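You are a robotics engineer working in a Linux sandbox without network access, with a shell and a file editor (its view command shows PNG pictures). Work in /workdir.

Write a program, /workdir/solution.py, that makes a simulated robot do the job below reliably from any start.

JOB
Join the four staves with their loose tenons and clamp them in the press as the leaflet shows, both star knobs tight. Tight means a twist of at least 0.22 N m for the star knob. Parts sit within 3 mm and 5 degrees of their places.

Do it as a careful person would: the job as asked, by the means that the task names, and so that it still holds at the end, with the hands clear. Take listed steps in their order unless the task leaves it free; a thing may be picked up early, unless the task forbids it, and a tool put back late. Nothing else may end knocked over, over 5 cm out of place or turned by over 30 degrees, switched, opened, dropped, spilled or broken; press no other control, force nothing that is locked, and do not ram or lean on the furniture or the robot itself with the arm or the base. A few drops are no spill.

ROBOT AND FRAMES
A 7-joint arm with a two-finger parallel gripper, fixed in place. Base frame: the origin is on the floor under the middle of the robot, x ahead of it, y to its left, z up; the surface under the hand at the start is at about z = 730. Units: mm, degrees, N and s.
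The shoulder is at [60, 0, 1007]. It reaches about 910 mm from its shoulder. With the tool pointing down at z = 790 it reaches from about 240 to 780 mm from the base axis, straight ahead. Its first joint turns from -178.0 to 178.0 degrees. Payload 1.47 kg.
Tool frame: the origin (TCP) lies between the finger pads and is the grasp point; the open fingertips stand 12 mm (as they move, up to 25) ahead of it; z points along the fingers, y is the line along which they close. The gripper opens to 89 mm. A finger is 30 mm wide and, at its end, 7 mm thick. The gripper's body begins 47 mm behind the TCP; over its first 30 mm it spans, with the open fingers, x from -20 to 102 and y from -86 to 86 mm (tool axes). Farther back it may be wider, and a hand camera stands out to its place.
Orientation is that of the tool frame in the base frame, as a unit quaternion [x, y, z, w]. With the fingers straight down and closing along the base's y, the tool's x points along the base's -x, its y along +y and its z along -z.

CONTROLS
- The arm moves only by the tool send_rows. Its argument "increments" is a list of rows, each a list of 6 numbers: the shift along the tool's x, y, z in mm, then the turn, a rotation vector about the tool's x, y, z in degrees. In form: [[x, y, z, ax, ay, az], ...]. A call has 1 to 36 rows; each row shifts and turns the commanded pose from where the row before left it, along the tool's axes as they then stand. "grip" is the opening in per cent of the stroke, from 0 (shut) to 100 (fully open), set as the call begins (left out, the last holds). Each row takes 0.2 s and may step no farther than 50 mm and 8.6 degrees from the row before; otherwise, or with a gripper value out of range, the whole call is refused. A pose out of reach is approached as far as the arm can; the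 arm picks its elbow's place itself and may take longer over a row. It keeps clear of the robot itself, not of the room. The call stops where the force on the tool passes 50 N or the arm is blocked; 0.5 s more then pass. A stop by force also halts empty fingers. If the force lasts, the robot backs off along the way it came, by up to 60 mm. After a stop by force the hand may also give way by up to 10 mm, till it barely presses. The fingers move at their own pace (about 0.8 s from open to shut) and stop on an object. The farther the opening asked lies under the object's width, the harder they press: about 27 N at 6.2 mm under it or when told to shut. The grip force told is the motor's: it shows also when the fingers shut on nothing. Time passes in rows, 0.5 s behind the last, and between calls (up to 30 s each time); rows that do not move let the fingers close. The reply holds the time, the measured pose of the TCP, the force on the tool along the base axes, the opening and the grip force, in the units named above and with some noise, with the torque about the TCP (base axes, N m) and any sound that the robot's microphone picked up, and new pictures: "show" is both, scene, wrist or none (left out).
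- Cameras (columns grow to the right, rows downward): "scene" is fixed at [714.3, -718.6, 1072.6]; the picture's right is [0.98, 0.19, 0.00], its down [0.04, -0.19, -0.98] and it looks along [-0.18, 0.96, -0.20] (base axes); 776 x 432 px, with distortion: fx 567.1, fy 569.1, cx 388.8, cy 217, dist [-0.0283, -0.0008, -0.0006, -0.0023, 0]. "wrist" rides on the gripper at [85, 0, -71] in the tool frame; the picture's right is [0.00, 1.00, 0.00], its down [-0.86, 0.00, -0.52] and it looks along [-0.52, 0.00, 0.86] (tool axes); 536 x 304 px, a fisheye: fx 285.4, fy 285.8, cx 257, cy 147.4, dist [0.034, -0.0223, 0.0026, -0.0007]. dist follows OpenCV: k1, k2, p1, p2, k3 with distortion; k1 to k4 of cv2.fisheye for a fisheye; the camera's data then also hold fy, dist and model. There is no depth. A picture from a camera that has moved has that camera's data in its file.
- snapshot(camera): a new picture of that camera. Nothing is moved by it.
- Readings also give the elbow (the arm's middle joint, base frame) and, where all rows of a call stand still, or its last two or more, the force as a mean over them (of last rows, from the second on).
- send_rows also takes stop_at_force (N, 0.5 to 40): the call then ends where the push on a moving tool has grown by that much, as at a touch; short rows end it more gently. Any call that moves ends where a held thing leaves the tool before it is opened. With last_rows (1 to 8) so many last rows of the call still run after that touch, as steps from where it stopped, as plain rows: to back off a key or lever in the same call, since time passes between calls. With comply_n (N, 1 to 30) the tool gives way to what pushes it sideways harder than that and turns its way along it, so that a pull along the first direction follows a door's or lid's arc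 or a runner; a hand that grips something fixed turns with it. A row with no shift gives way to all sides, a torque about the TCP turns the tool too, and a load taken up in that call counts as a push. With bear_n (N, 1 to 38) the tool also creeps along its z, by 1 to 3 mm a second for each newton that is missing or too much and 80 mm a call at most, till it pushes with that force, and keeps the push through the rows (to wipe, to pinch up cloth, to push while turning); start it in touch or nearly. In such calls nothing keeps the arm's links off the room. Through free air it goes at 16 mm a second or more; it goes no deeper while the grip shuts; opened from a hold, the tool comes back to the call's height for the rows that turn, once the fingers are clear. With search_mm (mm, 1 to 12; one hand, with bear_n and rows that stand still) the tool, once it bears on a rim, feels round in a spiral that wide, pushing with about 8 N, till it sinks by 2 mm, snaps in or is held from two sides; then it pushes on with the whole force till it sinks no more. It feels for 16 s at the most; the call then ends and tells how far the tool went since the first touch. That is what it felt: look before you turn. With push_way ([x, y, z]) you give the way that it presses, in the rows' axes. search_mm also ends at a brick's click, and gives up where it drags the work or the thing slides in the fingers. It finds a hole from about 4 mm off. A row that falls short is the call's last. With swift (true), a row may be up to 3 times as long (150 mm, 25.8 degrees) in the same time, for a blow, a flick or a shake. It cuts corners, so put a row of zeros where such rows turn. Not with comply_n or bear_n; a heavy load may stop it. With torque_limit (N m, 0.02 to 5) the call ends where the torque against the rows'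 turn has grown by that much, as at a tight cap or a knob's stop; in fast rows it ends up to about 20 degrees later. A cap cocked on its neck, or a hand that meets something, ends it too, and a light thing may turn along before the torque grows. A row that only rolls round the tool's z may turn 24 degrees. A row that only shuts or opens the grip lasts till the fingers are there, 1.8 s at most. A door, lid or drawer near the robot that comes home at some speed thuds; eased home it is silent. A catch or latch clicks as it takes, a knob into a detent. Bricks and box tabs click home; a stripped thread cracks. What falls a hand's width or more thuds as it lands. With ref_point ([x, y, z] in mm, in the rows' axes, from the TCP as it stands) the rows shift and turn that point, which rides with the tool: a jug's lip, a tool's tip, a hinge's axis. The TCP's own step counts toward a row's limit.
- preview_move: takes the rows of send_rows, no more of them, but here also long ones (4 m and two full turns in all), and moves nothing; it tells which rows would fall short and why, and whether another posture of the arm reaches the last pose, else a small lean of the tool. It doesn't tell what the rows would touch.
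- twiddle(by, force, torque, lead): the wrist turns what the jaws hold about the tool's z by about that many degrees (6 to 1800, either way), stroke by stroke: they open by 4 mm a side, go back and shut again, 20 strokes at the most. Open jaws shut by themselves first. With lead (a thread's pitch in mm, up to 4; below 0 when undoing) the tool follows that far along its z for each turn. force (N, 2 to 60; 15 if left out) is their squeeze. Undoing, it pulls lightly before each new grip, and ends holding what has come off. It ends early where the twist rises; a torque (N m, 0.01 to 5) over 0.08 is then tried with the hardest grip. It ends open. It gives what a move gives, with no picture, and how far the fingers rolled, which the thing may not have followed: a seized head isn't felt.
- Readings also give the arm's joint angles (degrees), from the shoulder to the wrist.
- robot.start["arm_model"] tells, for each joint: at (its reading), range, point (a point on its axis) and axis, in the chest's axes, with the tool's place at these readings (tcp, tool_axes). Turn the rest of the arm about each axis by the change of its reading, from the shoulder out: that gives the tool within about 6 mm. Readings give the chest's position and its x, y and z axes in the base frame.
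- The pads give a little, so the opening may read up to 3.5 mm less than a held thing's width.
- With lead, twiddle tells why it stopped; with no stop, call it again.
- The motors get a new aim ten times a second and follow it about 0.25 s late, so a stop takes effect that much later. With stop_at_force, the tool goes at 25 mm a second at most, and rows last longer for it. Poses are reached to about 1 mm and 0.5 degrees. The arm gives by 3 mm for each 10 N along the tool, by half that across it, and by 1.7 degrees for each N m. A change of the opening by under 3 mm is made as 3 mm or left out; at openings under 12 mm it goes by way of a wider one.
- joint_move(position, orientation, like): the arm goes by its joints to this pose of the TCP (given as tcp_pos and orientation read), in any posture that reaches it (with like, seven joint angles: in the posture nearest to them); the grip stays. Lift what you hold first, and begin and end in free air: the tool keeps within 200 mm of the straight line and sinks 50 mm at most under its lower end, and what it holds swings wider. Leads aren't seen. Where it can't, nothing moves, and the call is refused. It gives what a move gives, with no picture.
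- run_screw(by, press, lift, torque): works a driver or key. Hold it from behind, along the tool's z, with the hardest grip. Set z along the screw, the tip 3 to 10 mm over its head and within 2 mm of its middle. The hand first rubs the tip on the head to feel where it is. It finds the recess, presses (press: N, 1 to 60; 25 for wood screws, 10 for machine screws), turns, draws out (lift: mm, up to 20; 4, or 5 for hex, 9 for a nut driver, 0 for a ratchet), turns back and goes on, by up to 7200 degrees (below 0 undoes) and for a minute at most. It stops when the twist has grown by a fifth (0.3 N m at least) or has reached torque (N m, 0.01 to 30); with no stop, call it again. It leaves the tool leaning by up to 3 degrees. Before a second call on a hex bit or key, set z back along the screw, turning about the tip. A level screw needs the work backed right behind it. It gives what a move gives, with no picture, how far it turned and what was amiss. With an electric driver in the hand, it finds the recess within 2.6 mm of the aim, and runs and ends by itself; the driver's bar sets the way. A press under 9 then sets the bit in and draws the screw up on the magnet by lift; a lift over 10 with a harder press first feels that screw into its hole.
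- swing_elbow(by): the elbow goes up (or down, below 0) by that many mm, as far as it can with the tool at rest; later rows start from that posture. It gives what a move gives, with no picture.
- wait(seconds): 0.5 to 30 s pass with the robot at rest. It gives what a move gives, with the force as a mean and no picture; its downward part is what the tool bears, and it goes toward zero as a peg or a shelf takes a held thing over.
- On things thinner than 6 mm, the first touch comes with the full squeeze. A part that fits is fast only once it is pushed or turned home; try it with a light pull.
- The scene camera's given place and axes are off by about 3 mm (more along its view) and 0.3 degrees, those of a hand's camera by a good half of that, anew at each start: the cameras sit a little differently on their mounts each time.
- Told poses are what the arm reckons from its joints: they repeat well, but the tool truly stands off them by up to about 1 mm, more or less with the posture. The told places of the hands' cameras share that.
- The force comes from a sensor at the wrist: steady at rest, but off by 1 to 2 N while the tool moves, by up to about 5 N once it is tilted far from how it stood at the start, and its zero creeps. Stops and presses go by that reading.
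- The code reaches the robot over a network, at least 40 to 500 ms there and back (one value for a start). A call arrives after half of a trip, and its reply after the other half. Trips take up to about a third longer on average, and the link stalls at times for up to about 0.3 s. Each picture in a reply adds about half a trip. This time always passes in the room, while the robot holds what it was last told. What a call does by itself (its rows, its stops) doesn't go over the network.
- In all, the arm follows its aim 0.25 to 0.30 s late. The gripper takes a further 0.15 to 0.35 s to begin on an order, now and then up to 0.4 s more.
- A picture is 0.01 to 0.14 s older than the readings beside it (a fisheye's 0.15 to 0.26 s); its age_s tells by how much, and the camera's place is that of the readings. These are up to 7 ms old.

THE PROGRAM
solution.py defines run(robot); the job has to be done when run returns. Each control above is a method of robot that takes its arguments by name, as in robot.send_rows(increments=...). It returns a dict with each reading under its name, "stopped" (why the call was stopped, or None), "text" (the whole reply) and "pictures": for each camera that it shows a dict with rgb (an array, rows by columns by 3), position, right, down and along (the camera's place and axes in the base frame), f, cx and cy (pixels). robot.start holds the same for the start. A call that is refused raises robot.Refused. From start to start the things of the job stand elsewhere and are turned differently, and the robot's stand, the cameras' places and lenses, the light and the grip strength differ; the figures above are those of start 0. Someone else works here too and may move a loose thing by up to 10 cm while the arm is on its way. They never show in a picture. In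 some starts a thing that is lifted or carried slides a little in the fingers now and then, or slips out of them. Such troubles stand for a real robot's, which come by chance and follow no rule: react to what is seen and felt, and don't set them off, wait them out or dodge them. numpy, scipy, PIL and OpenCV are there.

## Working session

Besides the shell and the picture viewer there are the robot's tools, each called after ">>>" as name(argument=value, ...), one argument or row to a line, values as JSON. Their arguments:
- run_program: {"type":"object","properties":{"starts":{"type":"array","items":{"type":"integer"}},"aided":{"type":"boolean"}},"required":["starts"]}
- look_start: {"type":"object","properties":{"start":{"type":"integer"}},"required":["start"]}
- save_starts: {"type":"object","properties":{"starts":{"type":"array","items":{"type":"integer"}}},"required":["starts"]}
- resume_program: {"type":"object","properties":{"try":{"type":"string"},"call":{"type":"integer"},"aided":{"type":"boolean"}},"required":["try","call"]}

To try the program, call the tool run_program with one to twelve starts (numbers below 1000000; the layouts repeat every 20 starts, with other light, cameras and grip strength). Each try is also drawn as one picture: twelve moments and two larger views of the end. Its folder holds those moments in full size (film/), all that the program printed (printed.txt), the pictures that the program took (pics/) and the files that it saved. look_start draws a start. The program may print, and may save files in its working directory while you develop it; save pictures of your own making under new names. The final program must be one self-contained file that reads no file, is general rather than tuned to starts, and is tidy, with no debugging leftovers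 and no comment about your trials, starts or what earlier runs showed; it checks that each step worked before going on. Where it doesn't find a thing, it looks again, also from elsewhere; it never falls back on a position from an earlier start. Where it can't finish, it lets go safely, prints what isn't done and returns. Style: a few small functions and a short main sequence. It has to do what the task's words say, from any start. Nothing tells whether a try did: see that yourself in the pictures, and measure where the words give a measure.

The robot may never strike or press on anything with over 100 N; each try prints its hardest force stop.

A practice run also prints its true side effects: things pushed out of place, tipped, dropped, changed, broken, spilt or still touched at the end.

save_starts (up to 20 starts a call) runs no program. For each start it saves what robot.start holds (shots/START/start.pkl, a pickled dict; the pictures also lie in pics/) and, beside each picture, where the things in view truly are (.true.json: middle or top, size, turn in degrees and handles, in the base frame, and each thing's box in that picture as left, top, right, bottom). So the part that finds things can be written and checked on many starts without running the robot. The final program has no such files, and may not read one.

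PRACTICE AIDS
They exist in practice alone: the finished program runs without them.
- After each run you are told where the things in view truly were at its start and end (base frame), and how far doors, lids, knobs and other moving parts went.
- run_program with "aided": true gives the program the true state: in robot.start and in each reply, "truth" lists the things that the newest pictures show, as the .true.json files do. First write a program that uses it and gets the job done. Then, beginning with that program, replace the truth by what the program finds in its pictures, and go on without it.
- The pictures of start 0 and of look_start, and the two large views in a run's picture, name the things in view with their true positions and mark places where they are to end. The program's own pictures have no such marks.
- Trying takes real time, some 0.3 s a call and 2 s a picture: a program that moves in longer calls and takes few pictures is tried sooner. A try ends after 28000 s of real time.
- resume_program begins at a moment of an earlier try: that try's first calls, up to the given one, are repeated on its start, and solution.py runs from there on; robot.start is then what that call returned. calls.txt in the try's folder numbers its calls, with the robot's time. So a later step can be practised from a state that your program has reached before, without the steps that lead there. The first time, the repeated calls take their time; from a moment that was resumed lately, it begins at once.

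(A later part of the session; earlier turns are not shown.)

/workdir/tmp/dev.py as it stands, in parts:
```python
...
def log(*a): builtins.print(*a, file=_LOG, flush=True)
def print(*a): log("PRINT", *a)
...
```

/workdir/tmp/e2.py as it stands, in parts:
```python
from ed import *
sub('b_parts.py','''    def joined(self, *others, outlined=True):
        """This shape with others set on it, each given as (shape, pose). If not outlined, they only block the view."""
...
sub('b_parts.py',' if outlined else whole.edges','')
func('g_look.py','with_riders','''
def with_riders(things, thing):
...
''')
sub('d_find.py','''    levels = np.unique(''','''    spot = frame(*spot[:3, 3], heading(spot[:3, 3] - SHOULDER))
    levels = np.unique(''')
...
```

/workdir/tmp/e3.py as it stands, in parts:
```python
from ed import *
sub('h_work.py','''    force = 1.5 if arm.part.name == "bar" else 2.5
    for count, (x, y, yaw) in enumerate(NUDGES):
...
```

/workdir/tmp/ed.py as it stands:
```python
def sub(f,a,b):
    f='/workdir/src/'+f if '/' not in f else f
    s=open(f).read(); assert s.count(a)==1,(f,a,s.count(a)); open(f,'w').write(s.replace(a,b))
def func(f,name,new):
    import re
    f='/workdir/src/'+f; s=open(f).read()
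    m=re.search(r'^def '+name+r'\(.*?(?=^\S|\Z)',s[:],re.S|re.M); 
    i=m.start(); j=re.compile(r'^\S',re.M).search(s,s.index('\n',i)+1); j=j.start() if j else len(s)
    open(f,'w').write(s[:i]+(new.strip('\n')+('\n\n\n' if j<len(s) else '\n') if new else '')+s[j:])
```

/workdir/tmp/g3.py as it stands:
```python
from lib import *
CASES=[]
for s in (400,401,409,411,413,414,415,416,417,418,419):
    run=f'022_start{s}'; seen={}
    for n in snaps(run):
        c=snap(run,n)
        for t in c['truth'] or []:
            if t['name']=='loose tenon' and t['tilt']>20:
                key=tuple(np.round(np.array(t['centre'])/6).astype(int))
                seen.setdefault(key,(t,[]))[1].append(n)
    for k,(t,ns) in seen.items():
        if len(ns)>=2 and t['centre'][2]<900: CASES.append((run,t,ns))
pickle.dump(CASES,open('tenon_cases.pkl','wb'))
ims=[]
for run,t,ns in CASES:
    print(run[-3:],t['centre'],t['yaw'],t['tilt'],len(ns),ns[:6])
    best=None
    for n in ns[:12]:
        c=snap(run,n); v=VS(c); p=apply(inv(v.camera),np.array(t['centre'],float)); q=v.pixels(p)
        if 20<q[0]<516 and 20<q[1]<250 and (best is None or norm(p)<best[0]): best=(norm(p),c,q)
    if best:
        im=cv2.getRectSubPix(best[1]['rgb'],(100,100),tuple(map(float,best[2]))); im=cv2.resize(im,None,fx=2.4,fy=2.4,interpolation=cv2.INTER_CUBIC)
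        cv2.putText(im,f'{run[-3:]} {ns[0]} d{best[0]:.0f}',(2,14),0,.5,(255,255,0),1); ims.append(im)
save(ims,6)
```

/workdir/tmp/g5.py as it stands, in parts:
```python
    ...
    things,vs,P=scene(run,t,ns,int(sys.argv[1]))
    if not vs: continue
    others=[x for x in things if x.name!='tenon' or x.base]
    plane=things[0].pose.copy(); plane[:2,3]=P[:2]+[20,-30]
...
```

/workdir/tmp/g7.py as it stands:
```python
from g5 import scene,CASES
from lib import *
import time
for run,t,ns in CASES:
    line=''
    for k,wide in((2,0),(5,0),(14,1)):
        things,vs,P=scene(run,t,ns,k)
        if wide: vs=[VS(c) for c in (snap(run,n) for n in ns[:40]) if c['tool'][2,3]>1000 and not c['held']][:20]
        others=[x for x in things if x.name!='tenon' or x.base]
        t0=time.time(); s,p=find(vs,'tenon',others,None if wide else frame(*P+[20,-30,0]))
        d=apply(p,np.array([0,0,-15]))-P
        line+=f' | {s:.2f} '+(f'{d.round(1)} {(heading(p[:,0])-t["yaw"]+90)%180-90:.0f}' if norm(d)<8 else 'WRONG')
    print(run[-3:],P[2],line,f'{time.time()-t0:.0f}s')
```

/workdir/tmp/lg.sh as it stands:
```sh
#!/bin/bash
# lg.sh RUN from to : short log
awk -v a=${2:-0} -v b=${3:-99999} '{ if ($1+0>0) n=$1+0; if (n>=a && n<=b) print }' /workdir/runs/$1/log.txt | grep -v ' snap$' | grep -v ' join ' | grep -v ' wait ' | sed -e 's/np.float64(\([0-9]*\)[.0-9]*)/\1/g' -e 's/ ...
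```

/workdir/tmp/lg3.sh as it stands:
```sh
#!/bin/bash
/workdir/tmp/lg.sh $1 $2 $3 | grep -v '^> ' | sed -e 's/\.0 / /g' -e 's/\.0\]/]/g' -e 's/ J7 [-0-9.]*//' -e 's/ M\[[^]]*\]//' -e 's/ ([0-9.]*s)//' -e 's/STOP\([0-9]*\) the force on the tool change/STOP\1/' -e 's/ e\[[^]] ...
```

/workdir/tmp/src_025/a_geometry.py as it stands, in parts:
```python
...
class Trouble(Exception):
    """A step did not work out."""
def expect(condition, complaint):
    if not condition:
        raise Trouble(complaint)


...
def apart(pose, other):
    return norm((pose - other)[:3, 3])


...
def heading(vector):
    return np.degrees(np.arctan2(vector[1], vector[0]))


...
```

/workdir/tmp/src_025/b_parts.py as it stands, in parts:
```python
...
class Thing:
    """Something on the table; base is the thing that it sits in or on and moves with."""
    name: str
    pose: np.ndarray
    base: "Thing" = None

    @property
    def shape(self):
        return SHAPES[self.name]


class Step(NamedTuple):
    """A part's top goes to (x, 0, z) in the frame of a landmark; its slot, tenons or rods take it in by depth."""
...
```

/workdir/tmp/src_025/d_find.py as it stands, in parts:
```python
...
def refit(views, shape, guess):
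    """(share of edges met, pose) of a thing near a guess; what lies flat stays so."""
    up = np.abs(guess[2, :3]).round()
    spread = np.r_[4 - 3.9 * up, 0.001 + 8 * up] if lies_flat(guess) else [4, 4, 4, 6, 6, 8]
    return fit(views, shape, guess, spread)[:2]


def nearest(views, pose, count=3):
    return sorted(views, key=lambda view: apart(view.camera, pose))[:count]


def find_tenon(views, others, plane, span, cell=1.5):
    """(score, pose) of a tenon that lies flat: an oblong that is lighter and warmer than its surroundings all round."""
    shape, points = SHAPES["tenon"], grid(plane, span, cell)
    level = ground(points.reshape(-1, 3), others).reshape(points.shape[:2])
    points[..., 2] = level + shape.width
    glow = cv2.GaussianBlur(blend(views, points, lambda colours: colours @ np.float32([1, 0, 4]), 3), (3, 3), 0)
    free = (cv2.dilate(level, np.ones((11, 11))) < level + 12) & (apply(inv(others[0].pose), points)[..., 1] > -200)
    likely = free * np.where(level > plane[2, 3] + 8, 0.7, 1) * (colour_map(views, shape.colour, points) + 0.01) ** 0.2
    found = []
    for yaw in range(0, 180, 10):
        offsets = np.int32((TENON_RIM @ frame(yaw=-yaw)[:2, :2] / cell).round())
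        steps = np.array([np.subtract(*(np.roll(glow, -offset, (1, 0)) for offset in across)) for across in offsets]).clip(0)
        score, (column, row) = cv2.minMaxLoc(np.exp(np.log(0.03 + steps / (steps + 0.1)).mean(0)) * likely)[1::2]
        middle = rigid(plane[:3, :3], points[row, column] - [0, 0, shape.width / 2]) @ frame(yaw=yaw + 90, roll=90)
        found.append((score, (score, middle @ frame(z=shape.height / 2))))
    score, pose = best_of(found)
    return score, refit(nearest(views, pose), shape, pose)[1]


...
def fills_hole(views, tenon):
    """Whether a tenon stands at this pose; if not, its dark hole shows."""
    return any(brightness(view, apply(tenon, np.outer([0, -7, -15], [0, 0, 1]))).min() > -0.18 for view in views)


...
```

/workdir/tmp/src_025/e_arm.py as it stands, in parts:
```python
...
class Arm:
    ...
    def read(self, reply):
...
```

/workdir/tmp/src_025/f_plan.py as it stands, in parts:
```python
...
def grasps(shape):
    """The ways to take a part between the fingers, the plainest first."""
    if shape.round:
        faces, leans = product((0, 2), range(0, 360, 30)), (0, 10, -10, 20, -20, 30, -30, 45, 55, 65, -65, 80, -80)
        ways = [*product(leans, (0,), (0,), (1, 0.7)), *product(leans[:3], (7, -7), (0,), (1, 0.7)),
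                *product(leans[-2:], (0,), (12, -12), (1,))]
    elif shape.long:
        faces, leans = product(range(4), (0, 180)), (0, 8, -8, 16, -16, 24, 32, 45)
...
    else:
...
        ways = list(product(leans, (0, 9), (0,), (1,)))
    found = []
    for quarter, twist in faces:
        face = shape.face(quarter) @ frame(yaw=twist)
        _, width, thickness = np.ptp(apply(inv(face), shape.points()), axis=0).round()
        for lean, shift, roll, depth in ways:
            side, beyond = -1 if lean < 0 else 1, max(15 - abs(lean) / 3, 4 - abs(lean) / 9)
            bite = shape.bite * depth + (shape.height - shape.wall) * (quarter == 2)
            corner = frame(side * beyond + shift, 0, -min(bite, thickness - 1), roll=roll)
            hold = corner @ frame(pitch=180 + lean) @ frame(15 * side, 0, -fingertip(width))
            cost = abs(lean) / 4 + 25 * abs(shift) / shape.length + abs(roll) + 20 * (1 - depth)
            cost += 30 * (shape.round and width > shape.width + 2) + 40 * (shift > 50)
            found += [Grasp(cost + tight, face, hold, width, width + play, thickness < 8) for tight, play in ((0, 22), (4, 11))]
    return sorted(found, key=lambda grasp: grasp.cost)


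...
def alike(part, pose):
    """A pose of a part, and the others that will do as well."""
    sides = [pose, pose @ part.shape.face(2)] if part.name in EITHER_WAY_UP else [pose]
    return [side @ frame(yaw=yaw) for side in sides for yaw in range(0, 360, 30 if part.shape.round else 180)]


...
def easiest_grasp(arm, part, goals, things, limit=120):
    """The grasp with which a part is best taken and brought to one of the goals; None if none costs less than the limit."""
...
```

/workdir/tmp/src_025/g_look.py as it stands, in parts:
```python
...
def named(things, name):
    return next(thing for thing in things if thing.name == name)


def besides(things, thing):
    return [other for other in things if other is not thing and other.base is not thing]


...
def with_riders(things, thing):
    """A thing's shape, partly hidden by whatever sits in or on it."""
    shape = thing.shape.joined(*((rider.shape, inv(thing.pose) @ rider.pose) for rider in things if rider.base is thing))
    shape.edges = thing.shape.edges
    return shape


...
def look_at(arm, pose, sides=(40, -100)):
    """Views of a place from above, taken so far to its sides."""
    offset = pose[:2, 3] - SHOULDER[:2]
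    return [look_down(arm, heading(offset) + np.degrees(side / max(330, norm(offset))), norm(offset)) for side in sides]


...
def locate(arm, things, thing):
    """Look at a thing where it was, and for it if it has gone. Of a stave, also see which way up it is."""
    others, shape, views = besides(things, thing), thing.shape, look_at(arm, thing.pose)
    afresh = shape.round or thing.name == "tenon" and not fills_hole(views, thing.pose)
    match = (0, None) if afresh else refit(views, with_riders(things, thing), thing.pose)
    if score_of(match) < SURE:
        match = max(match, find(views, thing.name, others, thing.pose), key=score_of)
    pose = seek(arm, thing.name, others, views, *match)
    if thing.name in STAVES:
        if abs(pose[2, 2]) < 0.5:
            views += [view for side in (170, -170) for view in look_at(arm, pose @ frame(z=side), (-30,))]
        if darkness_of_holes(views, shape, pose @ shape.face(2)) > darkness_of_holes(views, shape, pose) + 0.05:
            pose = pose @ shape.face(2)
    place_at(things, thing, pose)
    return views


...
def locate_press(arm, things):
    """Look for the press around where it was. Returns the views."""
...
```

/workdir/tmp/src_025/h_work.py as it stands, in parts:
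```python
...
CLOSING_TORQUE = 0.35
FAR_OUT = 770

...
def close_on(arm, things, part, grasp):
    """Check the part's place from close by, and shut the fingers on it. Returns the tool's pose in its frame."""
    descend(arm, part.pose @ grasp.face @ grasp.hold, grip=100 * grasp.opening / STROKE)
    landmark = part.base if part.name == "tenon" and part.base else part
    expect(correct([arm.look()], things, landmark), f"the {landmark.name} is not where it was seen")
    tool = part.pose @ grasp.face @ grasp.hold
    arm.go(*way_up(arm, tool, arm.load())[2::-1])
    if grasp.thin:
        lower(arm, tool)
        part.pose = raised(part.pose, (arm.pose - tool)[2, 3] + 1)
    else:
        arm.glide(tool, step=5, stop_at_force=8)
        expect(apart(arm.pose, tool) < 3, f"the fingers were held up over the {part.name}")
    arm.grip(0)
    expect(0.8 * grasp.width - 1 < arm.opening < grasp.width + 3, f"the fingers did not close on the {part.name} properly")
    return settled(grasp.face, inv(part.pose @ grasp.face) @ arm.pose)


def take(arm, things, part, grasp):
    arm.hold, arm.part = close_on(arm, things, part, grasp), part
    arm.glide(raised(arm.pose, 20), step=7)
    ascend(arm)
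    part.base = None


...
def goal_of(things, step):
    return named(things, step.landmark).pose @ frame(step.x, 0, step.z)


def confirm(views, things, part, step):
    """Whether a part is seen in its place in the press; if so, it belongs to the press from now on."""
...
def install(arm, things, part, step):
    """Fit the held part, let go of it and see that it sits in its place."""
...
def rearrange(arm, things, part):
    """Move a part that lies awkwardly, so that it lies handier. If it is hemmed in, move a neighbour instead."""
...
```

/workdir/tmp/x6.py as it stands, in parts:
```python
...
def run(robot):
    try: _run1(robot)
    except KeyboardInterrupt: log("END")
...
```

```bash
cd /workdir/tmp; cat > tl.sh <<'EOF'
#!/bin/bash
awk '/DROP.*tenon/{p=1} p' ../runs/$1/log.txt | grep -E "^DROP|^====|^easiest_grasp: cost|PRINT|'grip': 0.0\}|^(refit|find): tenon|^> (seat|set_a)|50 N|CRASH" | sed -e 's/np.float64//g' -e "s/'//g" -e 's/ e\[.*op/ op/' -e 's/ J3 [-0-9.]* J7 [-0-9.]*//' -e 's/  */ /g' -e 's/\[ /[/g' -e 's/, / /g' -e 's/ ([0-9.]*s)//' -e 's/moved [^T]*//' -e 's/T\[.*\(y[-0-9.]* t[0-9]*\) d(local)/T \1 /' -e 's/\.0 / /g' -e 's/\.0\]/]/g' -e 's/send1 {grip: 0.0} t[0-9]*//' -e 's/: tenon//' -e 's/easiest_grasp://' -e 's/(Step.*//' -e 's/tool goal.*//' | cut -c1-${2:-100}
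EOF
for r in 421 423 426 431; do echo "## $r"; bash tl.sh 025_start$r | head -44; done
```

```text
## 421
DROP lift tenon 103
 117  [463.4 -201.4 951.7] op0 mean force: [0.03 -0.13 -0.75]
PRINT the tenon slipped out of the fingers
find met 0.93 [466.1 -171.2 742.7] y20.1 t90 T y-159 t90 [-0.5 0.3 -1.4]
 cost 4 face [0. 1. -0.] lean 16 at [-2.1 0. 23. ] open 42
refit met 0.48 [465.3 -170.7 742.7] y20.2 t90 T y-159 t90 [0.1 0.3 -0.6]
 139  [461.3 -158.9 770.1] op19.5 mean force: [-0.64 -0.1 3.02]
> set_aside @call 141
refit met 0.79 [386.8 268.8 742.7] y-0.6 t90 T y180 t90 [-0. 0.3 -0.2]
 cost 22.5 face [0. 1. -0.] lean 45 at [16. 0. 23.2] open 42
refit met 0.66 [386.9 269.4 742.7] y-0.2 t90 T y180 t90 [0.1 0.3 0.4]
 162  [386.7 268.6 768.9] op20 mean force: [0.25 -0.49 1.32]
> set_aside @call 165
refit met 0.67 [369.4 -342.2 769.7] y118.9 t0 T y-60 t180 [1.3 -0.3 1.3]
 cost 0 face [0. 0. 1.] lean 0 at [-0. 0. 12.5] open 28
refit met 0.58 [369.3 -342. 769.7] y119.5 t0 T y-60 t180 [1. -0.3 1.3]
 185  [369.7 -342.5 782] op6 mean force: [-0.12 -0.04 -0.45]
> seat tenon 
refit met 0.60 [454.8 109.8 826.7] y-90.9 t0 T y-90 t180 [-1.2 0.1 0.3]
==== assemble 
 cost 0 face [0. 0. 1.] lean 0 at [-0. 0. 12.5] open 28
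 219  [514.3 -205.9 787.3] op6 mean force: [-0.2 -0.06 -0.39]
DROP lift tenon 33
 224  [523.2 -207.7 881.6] op0 mean force: [-0.36 0.01 -0.57]
PRINT the tenon slipped out of the fingers
 cost 0 face [0. 0. 1.] lean 0 at [-0. 0. 12.5] open 28
 239  [514.3 -204.8 787.6] op0 mean force: [-0.19 0.1 2.29]
PRINT the fingers did not close on the tenon properly
 cost 0 face [0. 0. 1.] lean 0 at [-0. 0. 12.5] open 28
 254  [514.1 -205.4 787.9] op0 mean force: [-0.51 0.32 2.08]
PRINT the fingers did not close on the tenon properly
 cost 0 face [0. 0. 1.] lean 0 at [-0. 0. 12.5] open 28
 269  [514.2 -205.5 787.9] op0 mean force: [-0.25 -0.19 1.87]
PRINT the fingers did not close on the tenon properly
 cost 0 face [0. 0. 1.] lean 0 at [-0. 0. 12.5] open 28
 284  [514 -205.6 787.6] op0 mean force: [-0.8 -0.02 2.07]
PRINT the fingers did not close on the tenon properly
 cost 0 face [0. 0. 1.] lean 0 at [-0. 0. 12.5] open 28
 299  [514.4 -205.7 787.5] op0 mean force: [-0.2 0.34 1.99]
PRINT the fingers did not close on the tenon properly
 cost 0 face [0. 0. 1.] lean 0 at [-0. 0. 12.5] open 28
 314  [514.4 -205.5 787.7] op0 mean force: [-0.67 -0.19 1.86]
PRINT the fingers did not close on the tenon properly
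 cost 0 face [0. 0. 1.] lean 0 at [-0. 0. 12.5] open 28
## 423
DROP lift tenon 51
 115  [519.2 -59.4 898.7] op0 mean force: [-0.1 -0.03 -0.43]
PRINT the tenon slipped out of the fingers
 cost 0 face [0. 0. 1.] lean 0 at [-0. 0. 12.5] open 28
 130  [515.4 -54.7 787.6] op0 mean force: [-0.07 -0.26 1.26]
PRINT the fingers did not close on the tenon properly
 cost 0 face [0. 0. 1.] lean 0 at [-0. 0. 12.5] open 28
 145  [515.4 -54.6 787.7] op0 mean force: [-0.73 0 1.5]
PRINT the fingers did not close on the tenon properly
 cost 0 face [0. 0. 1.] lean 0 at [-0. 0. 12.5] open 28
 160  [515.8 -53.8 787.6] op0 mean force: [0.13 0 1.51]
PRINT the fingers did not close on the tenon properly
 cost 0 face [0. 0. 1.] lean 0 at [-0. 0. 12.5] open 28
 175  [514.1 -54.3 787.3] op0 mean force: [-0.02 -0.01 1.43]
PRINT the fingers did not close on the tenon properly
 cost 0 face [0. 0. 1.] lean 0 at [-0. 0. 12.5] open 28
 190  [514.7 -54.3 788.5] op0 mean force: [-0.2 -0.16 -0.21]
PRINT the fingers did not close on the tenon properly
 cost 0 face [0. 0. 1.] lean 0 at [-0. 0. 12.5] open 28
 205  [514.3 -54.7 788.1] op0 mean force: [-0.26 -0.07 -0.08]
PRINT the fingers did not close on the tenon properly
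 cost 0 face [0. 0. 1.] lean 0 at [-0. 0. 12.5] open 28
 220  [514.3 -54.5 788.3] op0 mean force: [-0.36 0.11 -0.26]
PRINT the fingers did not close on the tenon properly
PRINT not done: assemble tenon
PRINT not done: assemble tenon
PRINT not done: draw_near
PRINT not done: assemble knob
PRINT not done: assemble knob
PRINT not done: run_down knob
PRINT not done: tighten knob
PRINT not done: tighten knob
PRINT not done: tighten knob
PRINT not done: tighten knob
## 426
DROP lift tenon 40
 103  [518.1 -302.6 887.3] op0 mean force: [0.09 -0.68 -0.3]
PRINT the tenon slipped out of the fingers
find met 0.89 [482. -358.1 743.2] y13.5 t90 T y18 t90 [1.3 -0.2 0.8]
 cost 19.2 face [0. 1. -0.] lean 32 at [13.6 0. 23.7] open 52
refit met 0.62 [482.6 -357.6 743.2] y16.4 t90 T y18 t90 [1.4 -0.2 1.2]
 125  [465.3 -346.7 769.1] op0 mean force: [-0.37 -0.82 0.21]
PRINT the fingers did not close on the tenon properly
 cost 0 face [0. 0. 1.] lean 0 at [-0. 0. 12.5] open 28
 140  [564.6 -305.1 787.8] op5.9 mean force: [0.03 -0.52 -0.21]
DROP lift tenon 87
 145  [560.4 -298.2 936.1] op0 mean force: [0.03 -0.67 -0.44]
PRINT the tenon slipped out of the fingers
find met 0.92 [541.6 -251.4 743.2] y65.6 t90 T y64 t90 [1.5 -0.2 0.5]
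PRINT the hand cannot get at the tenon
refit met 0.81 [541.3 -251.7 743.2] y63.8 t90 T y64 t90 [1.5 -0.2 0.5]
PRINT the hand cannot get at the tenon
refit met 0.78 [541.3 -251.3 743.2] y63.5 t90 T y64 t90 [1. -0.2 0.8]
PRINT the hand cannot get at the tenon
refit met 0.80 [541.5 -251.2 743.2] y63.2 t90 T y64 t90 [0.8 -0.2 0.6]
PRINT the hand cannot get at the tenon
refit met 0.85 [541.5 -251.4 743.2] y63.7 t90 T y64 t90 [1.1 -0.2 0.5]
PRINT the hand cannot get at the tenon
PRINT not done: assemble tenon
PRINT not done: assemble tenon
PRINT not done: draw_near
PRINT not done: assemble knob
PRINT not done: assemble knob
PRINT not done: run_down knob
PRINT not done: tighten knob
PRINT not done: tighten knob
PRINT not done: tighten knob
PRINT not done: tighten knob
## 431
DROP lift tenon 40
 117  [517.7 -308.1 888] op0 mean force: [-0.06 -0.12 -0.1]
PRINT the tenon slipped out of the fingers
find met 0.95 [528.4 -240.7 742.8] y157.6 t90 T y158 t90 [0.3 0.2 1.5]
 cost 12 face [0. 1. -0.] lean 32 at [4.8 0. 24. ] open 31
refit met 0.77 [528.7 -240.1 742.8] y156.7 t90 T y158 t90 [0.1 0.2 0.8]
 139  [520.5 -259.1 769.5] op20.1 mean force: [-0.06 -0.16 0.35]
> set_aside @call 142
refit met 0.69 [337.1 -43.9 742.8] y-28.1 t90 T y-29 t90 [0.9 0.2 -0.1]
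 cost 25 face [0. 1. -0.] lean 55 at [18.6 0. 21.5] open 42
refit met 0.62 [338. -45.1 742.8] y-29.2 t90 T y-29 t90 [-0.7 0.2 -0.7]
 163  [355.1 -15.9 767.2] op20.1 mean force: [0.45 0.23 1.72]
> set_aside @call 165
refit met 0.70 [365. -50.1 739.8] y-149.7 t180 T y-151 t0 [-0. 0.1 -0.2]
 cost 0 face [0. -0. -1.] lean 0 at [-0. 0. 12.5] open 28
refit met 0.54 [364.7 -50.7 739.8] y-150.9 t180 T y-151 t0 [-0.6 0.5 -0.2]
 185  [364.8 -50.2 781.9] op6 mean force: [0.02 0.1 0.06]
> seat tenon 
refit met 0.59 [504.2 7.6 826.8] y-90.8 t0 T y90 t0 [-2.4 0.8 0.2]
==== assemble 
 cost 0 face [0. 0. 1.] lean 0 at [-0. 0. 12.5] open 28
 217  [563.9 -306 787.4] op6 mean force: [-0.17 0.1 -0.05]
DROP lift tenon 81
 222  [554.4 -304.6 929.1] op0 mean force: [-0.03 0.1 -0.32]
PRINT the tenon slipped out of the fingers
find met 0.91 [612.7 -179.7 742.8] y153.3 t90 T y152 t90 [-0.5 0.2 1.4]
 cost 2 face [0. 1. -0.] lean 8 at [-0.9 0. 21.4] open 52
refit met 0.65 [613.4 -179.9 742.8] y151.6 t90 T y152 t90 [-0.1 0.2 1.3]
 244  [607.4 -194.3 767] op29.9 mean force: [-0.6 -0.36 2.22]
> set_aside @call 246
 250 send10 {stop_at_force: 2.5} t537 [343.4 -30.8 767.3] op); the commanded pose is now the measure
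 251 send1 {grip: 49.325842696629216} t539 [343.6 -30.9 767.2] ops so far: 1 the hardest at 50 N
 252 send5 t541 [340.3 -29.1 851.8] ops so far: 1 the hardest at 50 N
 253 send8 t544 [340.1 -28.9 1051.9] ops so far: 1 the hardest at 50 N
 254 join t545 [389.7 -12.1 1053.8] ops so far: 1 the hardest at 50 N
 255 wait t547 [389.7 -12.1 1053.9] ops so far: 1 the hardest at 50 N
 257 join t549 [355.1 -146.9 1054] ops so far: 1 the hardest at 50 N
 258 wait t550 [355.1 -146.8 1054] ops so far: 1 the hardest at 50 N
refit met 0.72 [337.2 -43.7 742.8] y-31.6 t90 T y-30 t90 [1.4 0.2 0.4]
 cost 25 face [0. 1. -0.] lean 55 at [18.6 0. 21.5] open 42
 260 join t570 [354.7 -15.2 1051.7] ops so far: 1 the hardest at 50 N
 261 send8 {grip: (47.19101123595506)} t573 [354.3 -15.2 857.1] ops so far: 1 the hardest at 50 N
 262 wait t574 [354.4 -15.1 857.3] ops so far: 1 the hardest at 50 N
refit met 0.71 [338.3 -45.1 742.8] y-29.9 t90 T y-30 t90 [0.1 0.2 -0.1]
```

```bash
cd /workdir/tmp; bash lg3.sh 025_start431 240 251 | cut -c1-130; grep "^  250 " ../runs/025_start431/log.txt | cut -c150-600; for r in 420 428 439; do echo "## $r"; bash tl.sh 025_start$r | grep -v "not done\|^refit" | sed 's/mean force.*//' | head -40; done
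```

```text
refit: tenon met 0.65 [613.4 -179.9 742.8] y151.6 t90 moved [-0.7 -0. 0.1 0. ] T[607 -192 743] y152 t90 d[-0.1 0.2 1.3]
 241 send4 t512 [607.1 -193.4 797.5] F[0 0 -0.1] op52 
 242 send8 {stop_at_force: 5} t515 [607.1 -193.7 773.1] F[-0.1 0.3 0.3] op52 
 243 send9 {stop_at_force: 2.5} t517 [607.2 -193.6 764.5] F[-0.2 0.5 0.4] op52 STOP8
 244 send1 g0 t519 [607.4 -194.3 767] F[-0.6 -0.4 2.9] op29.9 
 245 send5 t521 [607 -194.4 787.1] F[-0.1 0.3 -0.1] op29.9 
 246 send12 t524 [605.9 -193.7 1054.4] F[-0.4 0.3 0.3] op29.9 
 248 send9 t531 [343 -30.4 828] F[-0.5 0.2 -0.2] op29.9 
 249 send15 {stop_at_force: 5} t535 [343.4 -30.7 775] F[-0.2 0.5 -0.2] op29.9 
 250 send10 {stop_at_force: 2.5} t537 [343.4 -30.8 767.3] F[-0.3 0.5 -0.2] op29.9 STOP8 the force on the tool passed
 251 send1 g49 t539 [343.6 -30.9 767.2] F[-0.5 0.3 -0.3] op44 
opped in row 8: the force on the tool passed its limit at 50 N (the readings are from after the stop); the commanded pose is now the measured one stops so far: 1, the hardest at 50 N stopped in row 8: the force on the tool passed its limit at 50 N (the readings are from after the stop); the commanded pose is now the measured one
## 420
DROP lift tenon 91
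 115  [679.3 111.1 936] op0 
PRINT the tenon slipped out of the fingers
find met 0.96 [646.1 119.5 742.6] y55.2 t90 T y53 t90 [-1.5 0.4 1.4]
 cost 2 face [0. 1. -0.] lean 8 at [-0.9 0. 21.7] open 42
 137  [633.8 126.8 767.4] op20.1 
> set_aside @call 139
 cost 0 face [0. 1. -0.] lean 0 at [-0. 0. 19.5] open 52
 161  [339 457.7 765.2] op30.1 
> set_aside @call 163
 cost 0 face [0. 1. -0.] lean 0 at [-0. 0. 19.5] open 52
 184  [338.1 457.8 765.2] op30.1 
> set_aside @call 186
 cost 25 face [0. 1. -0.] lean 55 at [18.6 0. 21.5] open 42
 207  [310.5 483.9 766.9] op20.1 
> set_aside @call 209
 cost 0 face [0. 0. 1.] lean 0 at [-0. 0. 12.5] open 28
 230  [323.8 469.9 782.2] op5.9 
PRINT the tenon slipped out of the fingers
 cost 0 face [0. 0. 1.] lean 0 at [-0. 0. 12.5] open 28
 247  [322.9 468.1 781.6] op5.9 
> seat tenon 
==== assemble 
 cost 0 face [0. 0. 1.] lean 0 at [-0. 0. 12.5] open 28
 279  [719.7 149.3 787.2] op5.9 
DROP lift tenon 30
 284  [726.9 152.6 858.5] op0 
PRINT the tenon slipped out of the fingers
 cost 0 face [0. 0. 1.] lean 0 at [-0. 0. 12.5] open 28
 300  [719.6 149.3 786.9] op0 
PRINT the fingers did not close on the tenon properly
find met 0.55 [740.5 135.8 759.6] y166.9 t90 T y170 t90 [-1.1 0.4 -1. ]
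find met 0.55 [592.2 142.5 784.6] y45.3 t90 T y-45 t0 [45.5 -24.6 152.6]
 cost 29 face [0. 1. -0.] lean 55 at [18.6 0. 21.5] open 31
 329  [595.1 138.7 809.2] op0 
PRINT the fingers did not close on the tenon properly
find met 0.54 [740.9 135.3 759.6] y167.6 t90 T y170 t90 [-0.5 0.4 -0.5]
find met 0.56 [587.9 144.9 784.6] y64.6 t90 T y-45 t0 [-3.1 -24.6 164.9]
 cost 13.2 face [0. 1. -0.] lean 8 at [9.9 0. 21.4] open 52
PRINT the tenon is not where it was seen
## 428
DROP lift tenon 83
 110  [662.8 147.2 931.8] op0 
PRINT the tenon slipped out of the fingers
find met 0.94 [604.6 162. 743.5] y55.3 t90 T y55 t90 [1.7 -0.5 -0.3]
 cost 0 face [0. 0. 1.] lean 0 at [-0. 0. 9.1] open 59
 137  [570.6 122.4 772.3] op37.6 
> set_aside @call 139
 cost 22.5 face [0. 1. -0.] lean 45 at [16. 0. 23.2] open 42
 160  [606 161.7 769.1] op20 
PRINT the tenon slipped out of the fingers
find met 0.91 [593.3 167.7 743.5] y46.6 t90 T y-131 t90 [0.3 -0.5 0.4]
 cost 22.5 face [0. 1. -0.] lean 45 at [16. 0. 23.2] open 42
 178  [593.1 167.7 769] op20 
> set_aside @call 180
PRINT the tenon slipped out of the fingers
 cost 4 face [0. 0. 1.] lean 16 at [-2.1 0. 15.7] open 28
 196  [683.4 184 791.1] op6 
DROP lift tenon 112
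 201  [673.4 180.6 964.4] op0 
PRINT the tenon slipped out of the fingers
find met 0.55 [563.2 181.1 785.5] y58.2 t90 T y-45 t0 [8.2 -25.5 155.5]
find met 0.46 [480.6 267.9 785.5] y-163.2 t90 T y-137 t90 [-153.2 -52.5 60.8]
find met 0.89 [662.9 25.3 743.5] y54.9 t90 T y53 t90 [0.3 -0.5 0.3]
 cost 0 face [0. 1. -0.] lean 0 at [-0. 0. 19.5] open 52
 256  [651.4 34 765.6] op30 
> set_aside @call 258
 cost 22.5 face [0. 1. -0.] lean 45 at [16. 0. 23.2] open 42
 279  [646.7 3 769] op20 
> set_aside @call 281
 cost 0 face [0. -0. -1.] lean 0 at [-0. 0. 12.5] open 28
 301  [663.3 -2.2 782.7] op6 
> seat tenon 
==== assemble 
 cost 17.2 face [0. 0. 1.] lean 24 at [12.5 0. 16.4] open 28
 345  [694.8 105 791.9] op6 
DROP lift tenon 61
 350  [694.8 114.4 914.3] op0 
PRINT the tenon slipped out of the fingers
find met 0.36 [483.7 99.6 765.5] y38.9 t90 T y-45 t0 [215.1 -5.5 126.4]
find met 0.52 [475.4 110.6 765.5] y142.3 t90 T y-45 t0 [-215.1 -5.5 140. ]
## 439
DROP lift tenon 96
 102  [739 156.2 944.3] op0 
PRINT the tenon slipped out of the fingers
find met 0.93 [850.7 69.7 742.7] y139.6 t90 T y-40 t90 [0.6 0.3 -0.9]
 cost 8 face [0. 1. -0.] lean 32 at [4.6 0. 23.7] open 52
 124  [837 63 769.3] op30 
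> set_aside @call 126
 cost 22.5 face [0. 1. -0.] lean 45 at [16. 0. 23.2] open 42
 147  [653.5 -33.3 768.6] op20 
> set_aside @call 149
PRINT the tenon slipped out of the fingers
find met 0.92 [558.5 176.7 742.7] y84.1 t90 T y82 t90 [-1.3 0.3 -0.4]
 cost 23.2 face [0. 1. -0.] lean 32 at [13.8 0. 24. ] open 31
 165  [529.2 179.5 769.7] op20 
> set_aside @call 167
 cost 22.5 face [0. 1. -0.] lean 45 at [16. 0. 23.2] open 42
 188  [267.5 362.8 768.6] op20 
> set_aside @call 190
PRINT the tenon slipped out of the fingers
find met 0.90 [539.9 191.4 742.7] y95 t90 T y93 t90 [-1.1 0.3 -0.1]
 cost 0 face [0. 1. -0.] lean 0 at [-0. 0. 19.9] open 42
 206  [525.3 190.1 765.9] op20 
> set_aside @call 208
 cost 22.5 face [0. 1. -0.] lean 45 at [16. 0. 23.2] open 42
 230  [657.8 -25.9 768.8] op20 
> set_aside @call 232
 cost 0 face [0. -0. -1.] lean 0 at [-0. 0. 12.5] open 28
 252  [256 373.2 782.1] op6 
> seat tenon 
==== assemble 
 cost 2 face [0. 0. 1.] lean 8 at [-1. 0. 14.3] open 28
 284  [754.7 185 789.2] op6 
DROP lift tenon 30
 289  [764.5 182.1 882.2] op0 
PRINT the tenon slipped out of the fingers
 cost 2 face [0. 0. 1.] lean 8 at [-1. 0. 14.3] open 28
 304  [755.9 184.9 789.5] op0 
PRINT the fingers did not close on the tenon properly
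 cost 2 face [0. 0. 1.] lean 8 at [-1. 0. 14.3] open 28
 319  [755.6 185.2 789.6] op0 
```

```bash
cd /workdir/tmp; python - <<'EOF'
s=open('g3.py').read()
s=s.replace("for s in (400,401,409,411,413,414,415,416,417,418,419):\n    run=f'022_start{s}'; seen={}","for run in [f'022_start{s}' for s in (400,409,411,413,414,415,416,417,418,419)]+[f'025_start{s}' for s in(420,421,423,426,428,431,436,439)]:\n    seen={}").replace("t['tilt']>20","20<t['tilt']<160").replace("for run,t,ns in CASES:\n    print(","for run,t,ns in CASES:\n    if run[2]!='5' or t['centre'][2]<750: continue\n    print(")
open('g3.py','w').write(s)
EOF
python g3.py
```

```text
420 [738.0, 120.0, 760.0] 170.0 90 31 [290, 293, 297, 306, 309, 312]
421 [512.0, -206.0, 760.0] 112.0 90 6 [229, 232, 236, 289, 292, 296]
421 [505.0, -206.0, 760.0] 112.0 90 15 [244, 247, 251, 259, 262, 266]
423 [528.0, -54.0, 760.0] -130.0 90 12 [120, 123, 127, 135, 138, 142]
423 [523.0, -55.0, 760.0] -130.0 90 9 [180, 183, 187, 195, 198, 202]
436 [607.0, 192.0, 760.0] 128.0 90 11 [184, 187, 190, 193, 197, 201]
436 [644.0, 204.0, 760.0] -121.0 90 12 [228, 231, 235, 239, 242, 246]
```

View /workdir/tmp/a.png

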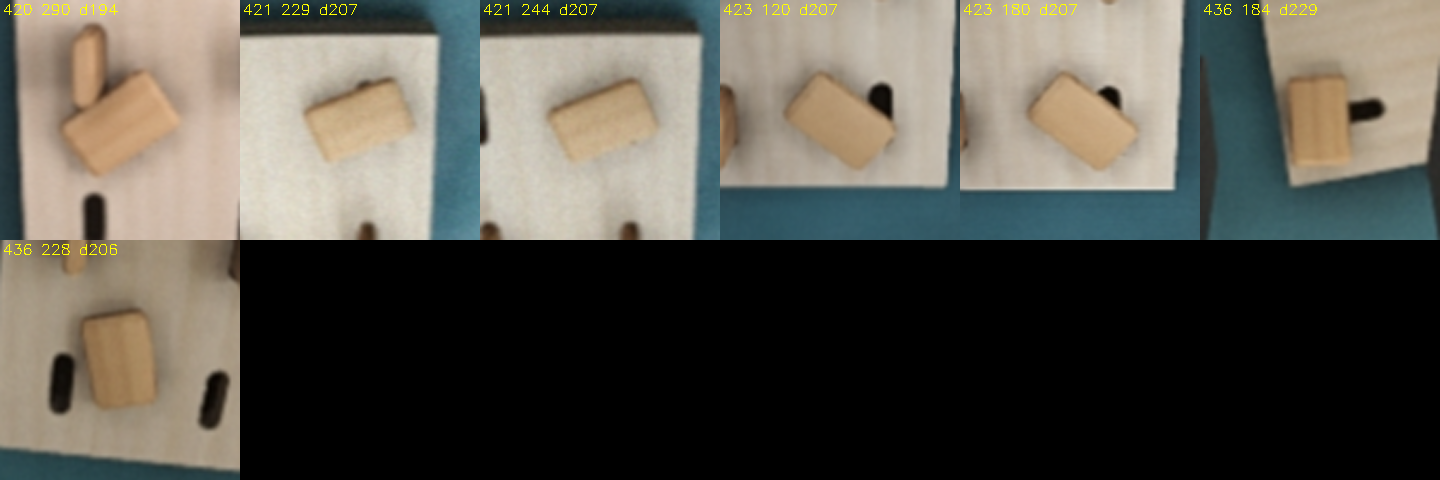

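```bash
cd /workdir/tmp; python - <<'EOF'
from ed import *
sub('d_find.py','np.where(level > plane[2, 3] + 8, 0.7, 1)','np.where(level > plane[2, 3] + 23, 0.6, 1)')
s=open('g7.py').read()
s=s.replace("for k,wide in((2,0),(5,0),(14,1)):","for k,wide in((2,0),(14,1)):").replace("if norm(d)<8 else 'WRONG')","if norm(d)<8 else 'other' if any(r==run and norm(d+P-u['centre'])<8 for r,u,_ in CASES) else f'WRONG {(d+P).round()}')").replace("""f'{d.round(1)} {(heading(p[:,0])-t["yaw"]+90)%180-90:.0f}'""","'ok'").replace(",f'{time.time()-t0:.0f}s')",")").replace("        if wide: vs=","        if not vs: continue\n        if wide: vs=")
open('g7.py','w').write(s)
EOF
python g7.py | sed 's/  */ /g' | paste - - 
```

```text
400 785.0 | 0.44 ok | 0.47 WRONG [511. 523. 733.]	409 733.0 | 0.74 ok | 0.75 ok
411 785.0 | 0.45 WRONG [ 530. -190. 785.] | 0.64 WRONG [ 271. -202. 733.]	413 733.0 | 0.78 ok | 0.79 ok
414 739.0 | 0.78 ok | 0.83 ok	415 743.0 | 0.91 ok | 0.92 ok
416 743.0 | 0.83 ok | 0.84 ok	416 743.0 | 0.79 ok | 0.84 other
416 743.0 | 0.65 ok | 0.83 other	417 743.0 | 0.91 ok | 0.92 ok
418 743.0 | 0.92 ok | 0.92 ok	418 743.0 | 0.88 ok | 0.87 ok
418 743.0 | 0.88 ok | 0.89 ok	418 743.0 | 0.90 ok | 0.90 ok
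419 743.0 | 0.90 ok | 0.93 ok	420 743.0 | 0.95 ok | 0.95 ok
420 743.0 | 0.94 ok | 0.94 ok	420 743.0 | 0.94 ok | 0.94 ok
420 760.0 | 0.79 ok | 0.78 ok	421 743.0 | 0.93 ok | 0.93 ok
421 743.0 | 0.94 ok | 0.94 ok	421 760.0 | 0.61 WRONG [ 524. -198. 760.] | 0.55 ok
421 760.0 | 0.76 ok | 0.76 ok	423 760.0 | 0.82 ok | 0.82 ok
423 760.0 | 0.78 ok | 0.76 ok	426 743.0 | 0.92 ok | 0.90 ok
426 743.0 | 0.89 ok | 0.90 ok	426 743.0 | 0.91 ok | 0.91 ok
428 743.0 | 0.93 ok | 0.94 ok	428 743.0 | 0.91 ok | 0.91 ok
428 743.0 | 0.57 ok | 0.85 ok	428 733.0 | 0.86 ok | 0.86 ok
428 743.0 | 0.89 ok | 0.88 ok	428 743.0 | 0.23 WRONG [725. 63. 761.] | 0.86 other
428 743.0 | 0.90 ok | 0.90 ok	428 743.0 | 0.80 ok | 0.79 ok
431 743.0 | 0.91 ok | 0.93 ok	431 743.0 | 0.93 ok | 0.93 ok
431 743.0 | 0.89 ok | 0.89 ok	436 743.0 | 0.95 ok | 0.94 ok
436 760.0 | 0.84 ok | 0.85 ok	436 760.0 | 0.83 ok | 0.82 ok
439 743.0 | 0.93 ok | 0.94 ok	439 743.0 | 0.89 ok | 0.88 ok
439 743.0 | 0.92 ok | 0.92 ok	439 743.0 | 0.91 ok | 0.91 ok
439 743.0 | 0.90 ok | 0.90 ok	439 743.0 | 0.94 ok | 0.95 ok
439 743.0 | 0.95 ok | 0.95 ok	439 743.0 | 0.89 ok | 0.89 ok
```

```bash
cd /workdir/tmp; python - <<'EOF'
from ed import *
sub('d_find.py','plane[2, 3] + 23, 0.6, 1)','plane[2, 3] + 23, 0.7, 1)')
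sub('d_find.py','    return score, refit(nearest(views, pose), shape, pose)[1]','    return score ** 1.6, refit(nearest(views, pose), shape, pose)[1]')
sub('b_parts.py','''    """Something on the table; base is the thing that it sits in or on and moves with."""''','''    """Something on the table.

    base: the thing that it sits in or on and moves with. tries: how often it was sent for.
    missed: it was not where it seemed to be.
    """''')
sub('b_parts.py','''    base: "Thing" = None
''','''    base: "Thing" = None
    tries: int = 0
    missed: bool = False
''')
sub('g_look.py','''    afresh = shape.round or thing.name == "tenon" and not fills_hole(views, thing.pose)
    match = (0, None) if afresh else refit(views, with_riders(things, thing), thing.pose)
''','''    match = (0, None) if shape.round or thing.missed else refit(views, with_riders(things, thing), thing.pose)
    thing.missed = False
''')
sub('h_work.py','''    expect(0.8 * grasp.width - 1 < arm.opening < grasp.width + 3, f"the fingers did not close on the {part.name} properly")
''','''    part.missed = not 0.8 * grasp.width - 1 < arm.opening < grasp.width + 3
    expect(not part.missed, f"the fingers did not close on the {part.name} properly")
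''')
func('h_work.py','assemble','''
def choose(things, step):
    """The part for a step: one that is about in its place, else the nearest of those that gave no trouble."""
    press, goal = named(things, "press"), goal_of(things, step)
    loose = [thing for thing in things if thing.name == step.part and thing.base is not press]
    return min(loose, key=lambda thing: (apart(thing.pose, goal) > NEAR, thing.tries // 3, apart(thing.pose, goal)))


def assemble(arm, things, step):
    """Fetch the part of a step and fit it."""
    part = choose(things, step)
    part.tries += 1
    if apart(part.pose, goal_of(things, step)) < NEAR:
        locate_press(arm, things)
        if confirm(look_at(arm, part.pose), things, part, step):
            return
    for _ in range(5):
        if part.base and (part.missed or not fills_hole(locate(arm, things, part.base), part.pose)):
            part.base, part.missed = None, True
        if not part.base:
            locate(arm, things, part)
        goals = alike(part, goal_of(things, step)) if abs(part.pose[2, 2]) > 0.96 or not part.shape.round else []
        if grasp := easiest_grasp(arm, part, goals, besides(things, part), 40):
            take(arm, things, part, grasp)
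            return install(arm, things, part, step)
        rearrange(arm, things, part)
    raise Trouble(f"the {part.name} does not come to lie handily")
''')
sub('h_work.py','FAR_OUT = 770','NEAR, FAR_OUT = 45, 770')
sub('f_plan.py','product(leans, (0, 9), (0,), (1,))','product(leans, (0, 5, 9), (0,), (1,))')
sub('f_plan.py','''        _, width, thickness = ''','''        length, width, thickness = ''')
sub('f_plan.py',''' + 40 * (shift > 50)''',''' + 40 * (shift > min(50, length / 3) > 6)''' if False else ''' + 40 * (shift > 50 or thickness < 8 and shift > length / 3)''')
EOF
sed -n '/^def grasps/,/^def settled/p' ../src/f_plan.py; bash tl.sh 025_start428 | grep -v "not done\|^refit" | sed 's/mean force.*//' | tail -14; bash tl.sh 025_start436 | grep -v "not done\|^refit" | sed 's/mean force.*//' | head -30;  bash lg3.sh 025_start439 143 153 | cut -c1-130; bash lg3.sh 025_start420 226 233 | cut -c1-130
```

```text
def grasps(shape):
    """The ways to take a part between the fingers, the plainest first."""
    if shape.round:
        faces, leans = product((0, 2), range(0, 360, 30)), (0, 10, -10, 20, -20, 30, -30, 45, 55, 65, -65, 80, -80)
        ways = [*product(leans, (0,), (0,), (1, 0.7)), *product(leans[:3], (7, -7), (0,), (1, 0.7)),
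                *product(leans[-2:], (0,), (12, -12), (1,))]
    elif shape.long:
        faces, leans = product(range(4), (0, 180)), (0, 8, -8, 16, -16, 24, 32, 45)
        ways = list(product(leans, (0, 20, 40, 65, 90), (0, 8, -8), (1,)))
    else:
        faces, leans = [*product((0, 2), (0, 180)), *product((1, 3), (0, 90, 180, 270))], (0, 8, -8, 16, -16, 24, 32, 45, 55, 62)
        ways = list(product(leans, (0, 5, 9), (0,), (1,)))
    found = []
    for quarter, twist in faces:
        face = shape.face(quarter) @ frame(yaw=twist)
        length, width, thickness = np.ptp(apply(inv(face), shape.points()), axis=0).round()
        for lean, shift, roll, depth in ways:
            side, beyond = -1 if lean < 0 else 1, max(15 - abs(lean) / 3, 4 - abs(lean) / 9)
            bite = shape.bite * depth + (shape.height - shape.wall) * (quarter == 2)
            corner = frame(side * beyond + shift, 0, -min(bite, thickness - 1), roll=roll)
            hold = corner @ frame(pitch=180 + lean) @ frame(15 * side, 0, -fingertip(width))
            cost = abs(lean) / 4 + 25 * abs(shift) / shape.length + abs(roll) + 20 * (1 - depth)
            cost += 30 * (shape.round and width > shape.width + 2) + 40 * (shift > 50 or thickness < 8 and shift > length / 3)
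            found += [Grasp(cost + tight, face, hold, width, width + play, thickness < 8) for tight, play in ((0, 22), (4, 11))]
    return sorted(found, key=lambda grasp: grasp.cost)


def settled(face, hold):
 449  [665.1 -1.3 765.4] op30 
> set_aside @call 451
 cost 0 face [0. 1. -0.] lean 0 at [-0. 0. 19.5] open 52
 473  [179.6 562.3 765.5] op30 
> set_aside @call 475
 cost 22.5 face [0. 1. -0.] lean 45 at [16. 0. 23.2] open 42
 496  [647.8 3.1 768.5] op0 
PRINT the fingers did not close on the tenon properly
PRINT the hand cannot get at the tenon
PRINT the hand cannot get at the tenon
PRINT the hand cannot get at the tenon
PRINT the hand cannot get at the tenon
PRINT the hand cannot get at the tenon
PRINT the hand cannot get at the tenon
DROP lift tenon 24
 97  [622.8 189.5 873.7] op0 
PRINT the tenon slipped out of the fingers
find met 0.92 [621.4 99.6 743.3] y42.8 t90 T y-140 t90 [0.9 -0.3 0.2]
 cost 26.5 face [0. 1. -0.] lean 45 at [16. 0. 23.2] open 31
 119  [622.4 98.7 769.1] op20 
> set_aside @call 122
 cost 0 face [0. 0. 1.] lean 0 at [-0. 0. 12.5] open 28
 142  [522.1 36.8 782.5] op6 
> seat tenon 
==== assemble 
 cost 2 face [0. 0. 1.] lean 8 at [-1. 0. 14.3] open 28
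 174  [649.7 219 790.1] op6 
DROP lift tenon 48
 179  [648.7 230.7 899] op0 
PRINT the tenon slipped out of the fingers
find met 0.60 [616. 200.3 760.4] y124.5 t90 T y128 t90 [-1.7 -0.4 2.8]
 cost 22.5 face [0. 1. -0.] lean 45 at [16. 0. 23.2] open 42
PRINT the tenon is not where it was seen
find met 0.59 [617. 199.3 760.4] y123.5 t90 T y128 t90 [-0.6 -0.4 2.6]
 cost 22.5 face [0. 1. -0.] lean 45 at [16. 0. 23.2] open 42
PRINT the tenon is not where it was seen
find met 0.60 [617. 200.2 760.4] y125.2 t90 T y128 t90 [-0.9 -0.4 2.1]
 cost 22.5 face [0. 1. -0.] lean 45 at [16. 0. 23.2] open 42
 223  [589.8 181.9 785.3] op0 
PRINT the fingers did not close on the tenon properly
find met 0.58 [501.5 233.6 785.3] y-145.8 t90 T y-121 t90 [-101.3 -25.3 -89.5]
 cost 26.5 face [0. 1. -0.] lean 45 at [16. 0. 23.2] open 31
PRINT the tenon is not where it was seen
find met 0.56 [656.6 196.9 760.4] y50 t90 T y-121 t90 [-2.7 -0.4 0.8]
refit: tenon met 0.69 [654.3 -33.8 742.7] y-104.6 t90 moved [0.8 0. 1.3 0. ] T[669 -39 743] y76 t90 d[1.4 0.3 -0.5]
 144 send4 t306 [653.4 -32.9 799.2] F[-0.2 0.1 0.1] op40.8 
 145 send8 {stop_at_force: 5} t309 [653.1 -33.5 775.6] F[0.1 0.1 0.1] op40.8 
 146 send10 {stop_at_force: 2.5} t312 [653 -33.8 767.9] F[0 -0.1 0.1] op40.8 STOP9
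 147 send1 g0 t313 [653.5 -33.3 768.6] F[0.7 0.5 2.2] op20 
 148 send4 t315 [653.4 -33.8 788.5] F[-0.1 0 0] op20 
 149 send12 t318 [653 -33.4 1054.1] F[-0.1 0 0.1] op20 
PRINT the tenon slipped out of the fingers
 151 send1 g15 t323 [567.2 180.3 1046.9] F[0.1 -0.1 0.2] op14 
refit: tenon met 0.58 [323.8 470.1 769.6] y137.1 t0 moved [-0.4 -0.5 -0. -0.9] T[324 471 755] y135 t0 d[0.5 -0.8 0.4]
 228 send4 t546 [323.5 469.8 812] F[0.1 0.1 -0.6] op27.6 
 229 send8 {stop_at_force: 8} t548 [323.7 469.8 782] F[0.2 0 -0.6] op27.6 
 230 send1 g0 t550 [323.8 469.9 782.2] F[0.2 0 -0.5] op5.9 
 231 send4 t552 [323.9 470 802] F[0.3 0.3 -0.6] op5.9 
 232 send12 t554 [323.8 469.4 987] F[0.1 -0.3 -0.8] op0 STOP8 the held thing left the tool
PRINT the tenon slipped out of the fingers
 233 send1 g15 t556 [323.7 469.4 986.9] F[0.1 0.1 -0.5] op13.9 
```

```bash
cd /workdir/tmp; bash tl.sh 025_start436 | sed 's/mean force.*//' | sed -n 17,40p;  bash lg3.sh 025_start436 218 224 | cut -c1-130
```

```text
 174  [649.7 219 790.1] op6 
DROP lift tenon 48
 179  [648.7 230.7 899] op0 
PRINT the tenon slipped out of the fingers
find met 0.60 [616. 200.3 760.4] y124.5 t90 T y128 t90 [-1.7 -0.4 2.8]
 cost 22.5 face [0. 1. -0.] lean 45 at [16. 0. 23.2] open 42
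refit met 0.31 [616.2 198.8 760.4] y122.3 t90 T y128 t90 [-0.9 -0.4 3.6]
PRINT the tenon is not where it was seen
refit met 0.41 [617.2 199.2 760.4] y122.7 t90 T y128 t90 [-0.5 -0.4 2.5]
find met 0.59 [617. 199.3 760.4] y123.5 t90 T y128 t90 [-0.6 -0.4 2.6]
 cost 22.5 face [0. 1. -0.] lean 45 at [16. 0. 23.2] open 42
refit met 0.33 [616.7 198.5 760.4] y120 t90 T y128 t90 [-0.8 -0.4 3.4]
PRINT the tenon is not where it was seen
refit met 0.39 [617.1 200. 760.4] y123 t90 T y128 t90 [-1.2 -0.4 2.2]
find met 0.60 [617. 200.2 760.4] y125.2 t90 T y128 t90 [-0.9 -0.4 2.1]
 cost 22.5 face [0. 1. -0.] lean 45 at [16. 0. 23.2] open 42
refit met 0.36 [616.4 198.8 760.4] y121.7 t90 T y128 t90 [-0.9 -0.4 3.5]
 223  [589.8 181.9 785.3] op0 
PRINT the fingers did not close on the tenon properly
find met 0.58 [501.5 233.6 785.3] y-145.8 t90 T y-121 t90 [-101.3 -25.3 -89.5]
 cost 26.5 face [0. 1. -0.] lean 45 at [16. 0. 23.2] open 31
refit met 0.19 [501.7 233. 785.3] y-144.1 t90 T y-121 t90 [-98.3 -25.3 -92. ]
PRINT the tenon is not where it was seen
refit met 0.17 [500.9 233.4 785.3] y-149.2 t90 T y-121 t90 [-107.9 -25.3 -83.5]
refit: tenon met 0.36 [616.4 198.8 760.4] y121.7 t90 moved [-0.7 0. -1.3 -0. ] T[607 192 760] y128 t90 d[-0.9 -0.4 3.5]
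 220 send4 t433 [590.4 182.1 816.6] F[-0.9 1.7 0.4] op42 
 221 send7 {stop_at_force: 5} t435 [590.4 182.7 793.1] F[-0.6 1.8 0.4] op42 
 222 send9 {stop_at_force: 2.5} t437 [589.9 181.8 785] F[-0.7 1.6 0.3] op42 STOP7
 223 send1 g0 t439 [589.8 181.9 785.3] F[-1.7 0.9 2.9] op0 
PRINT the fingers did not close on the tenon properly
 224 send1 g15 t441 [590.5 182.2 786] F[0.4 0.9 2.7] op13.5 
```

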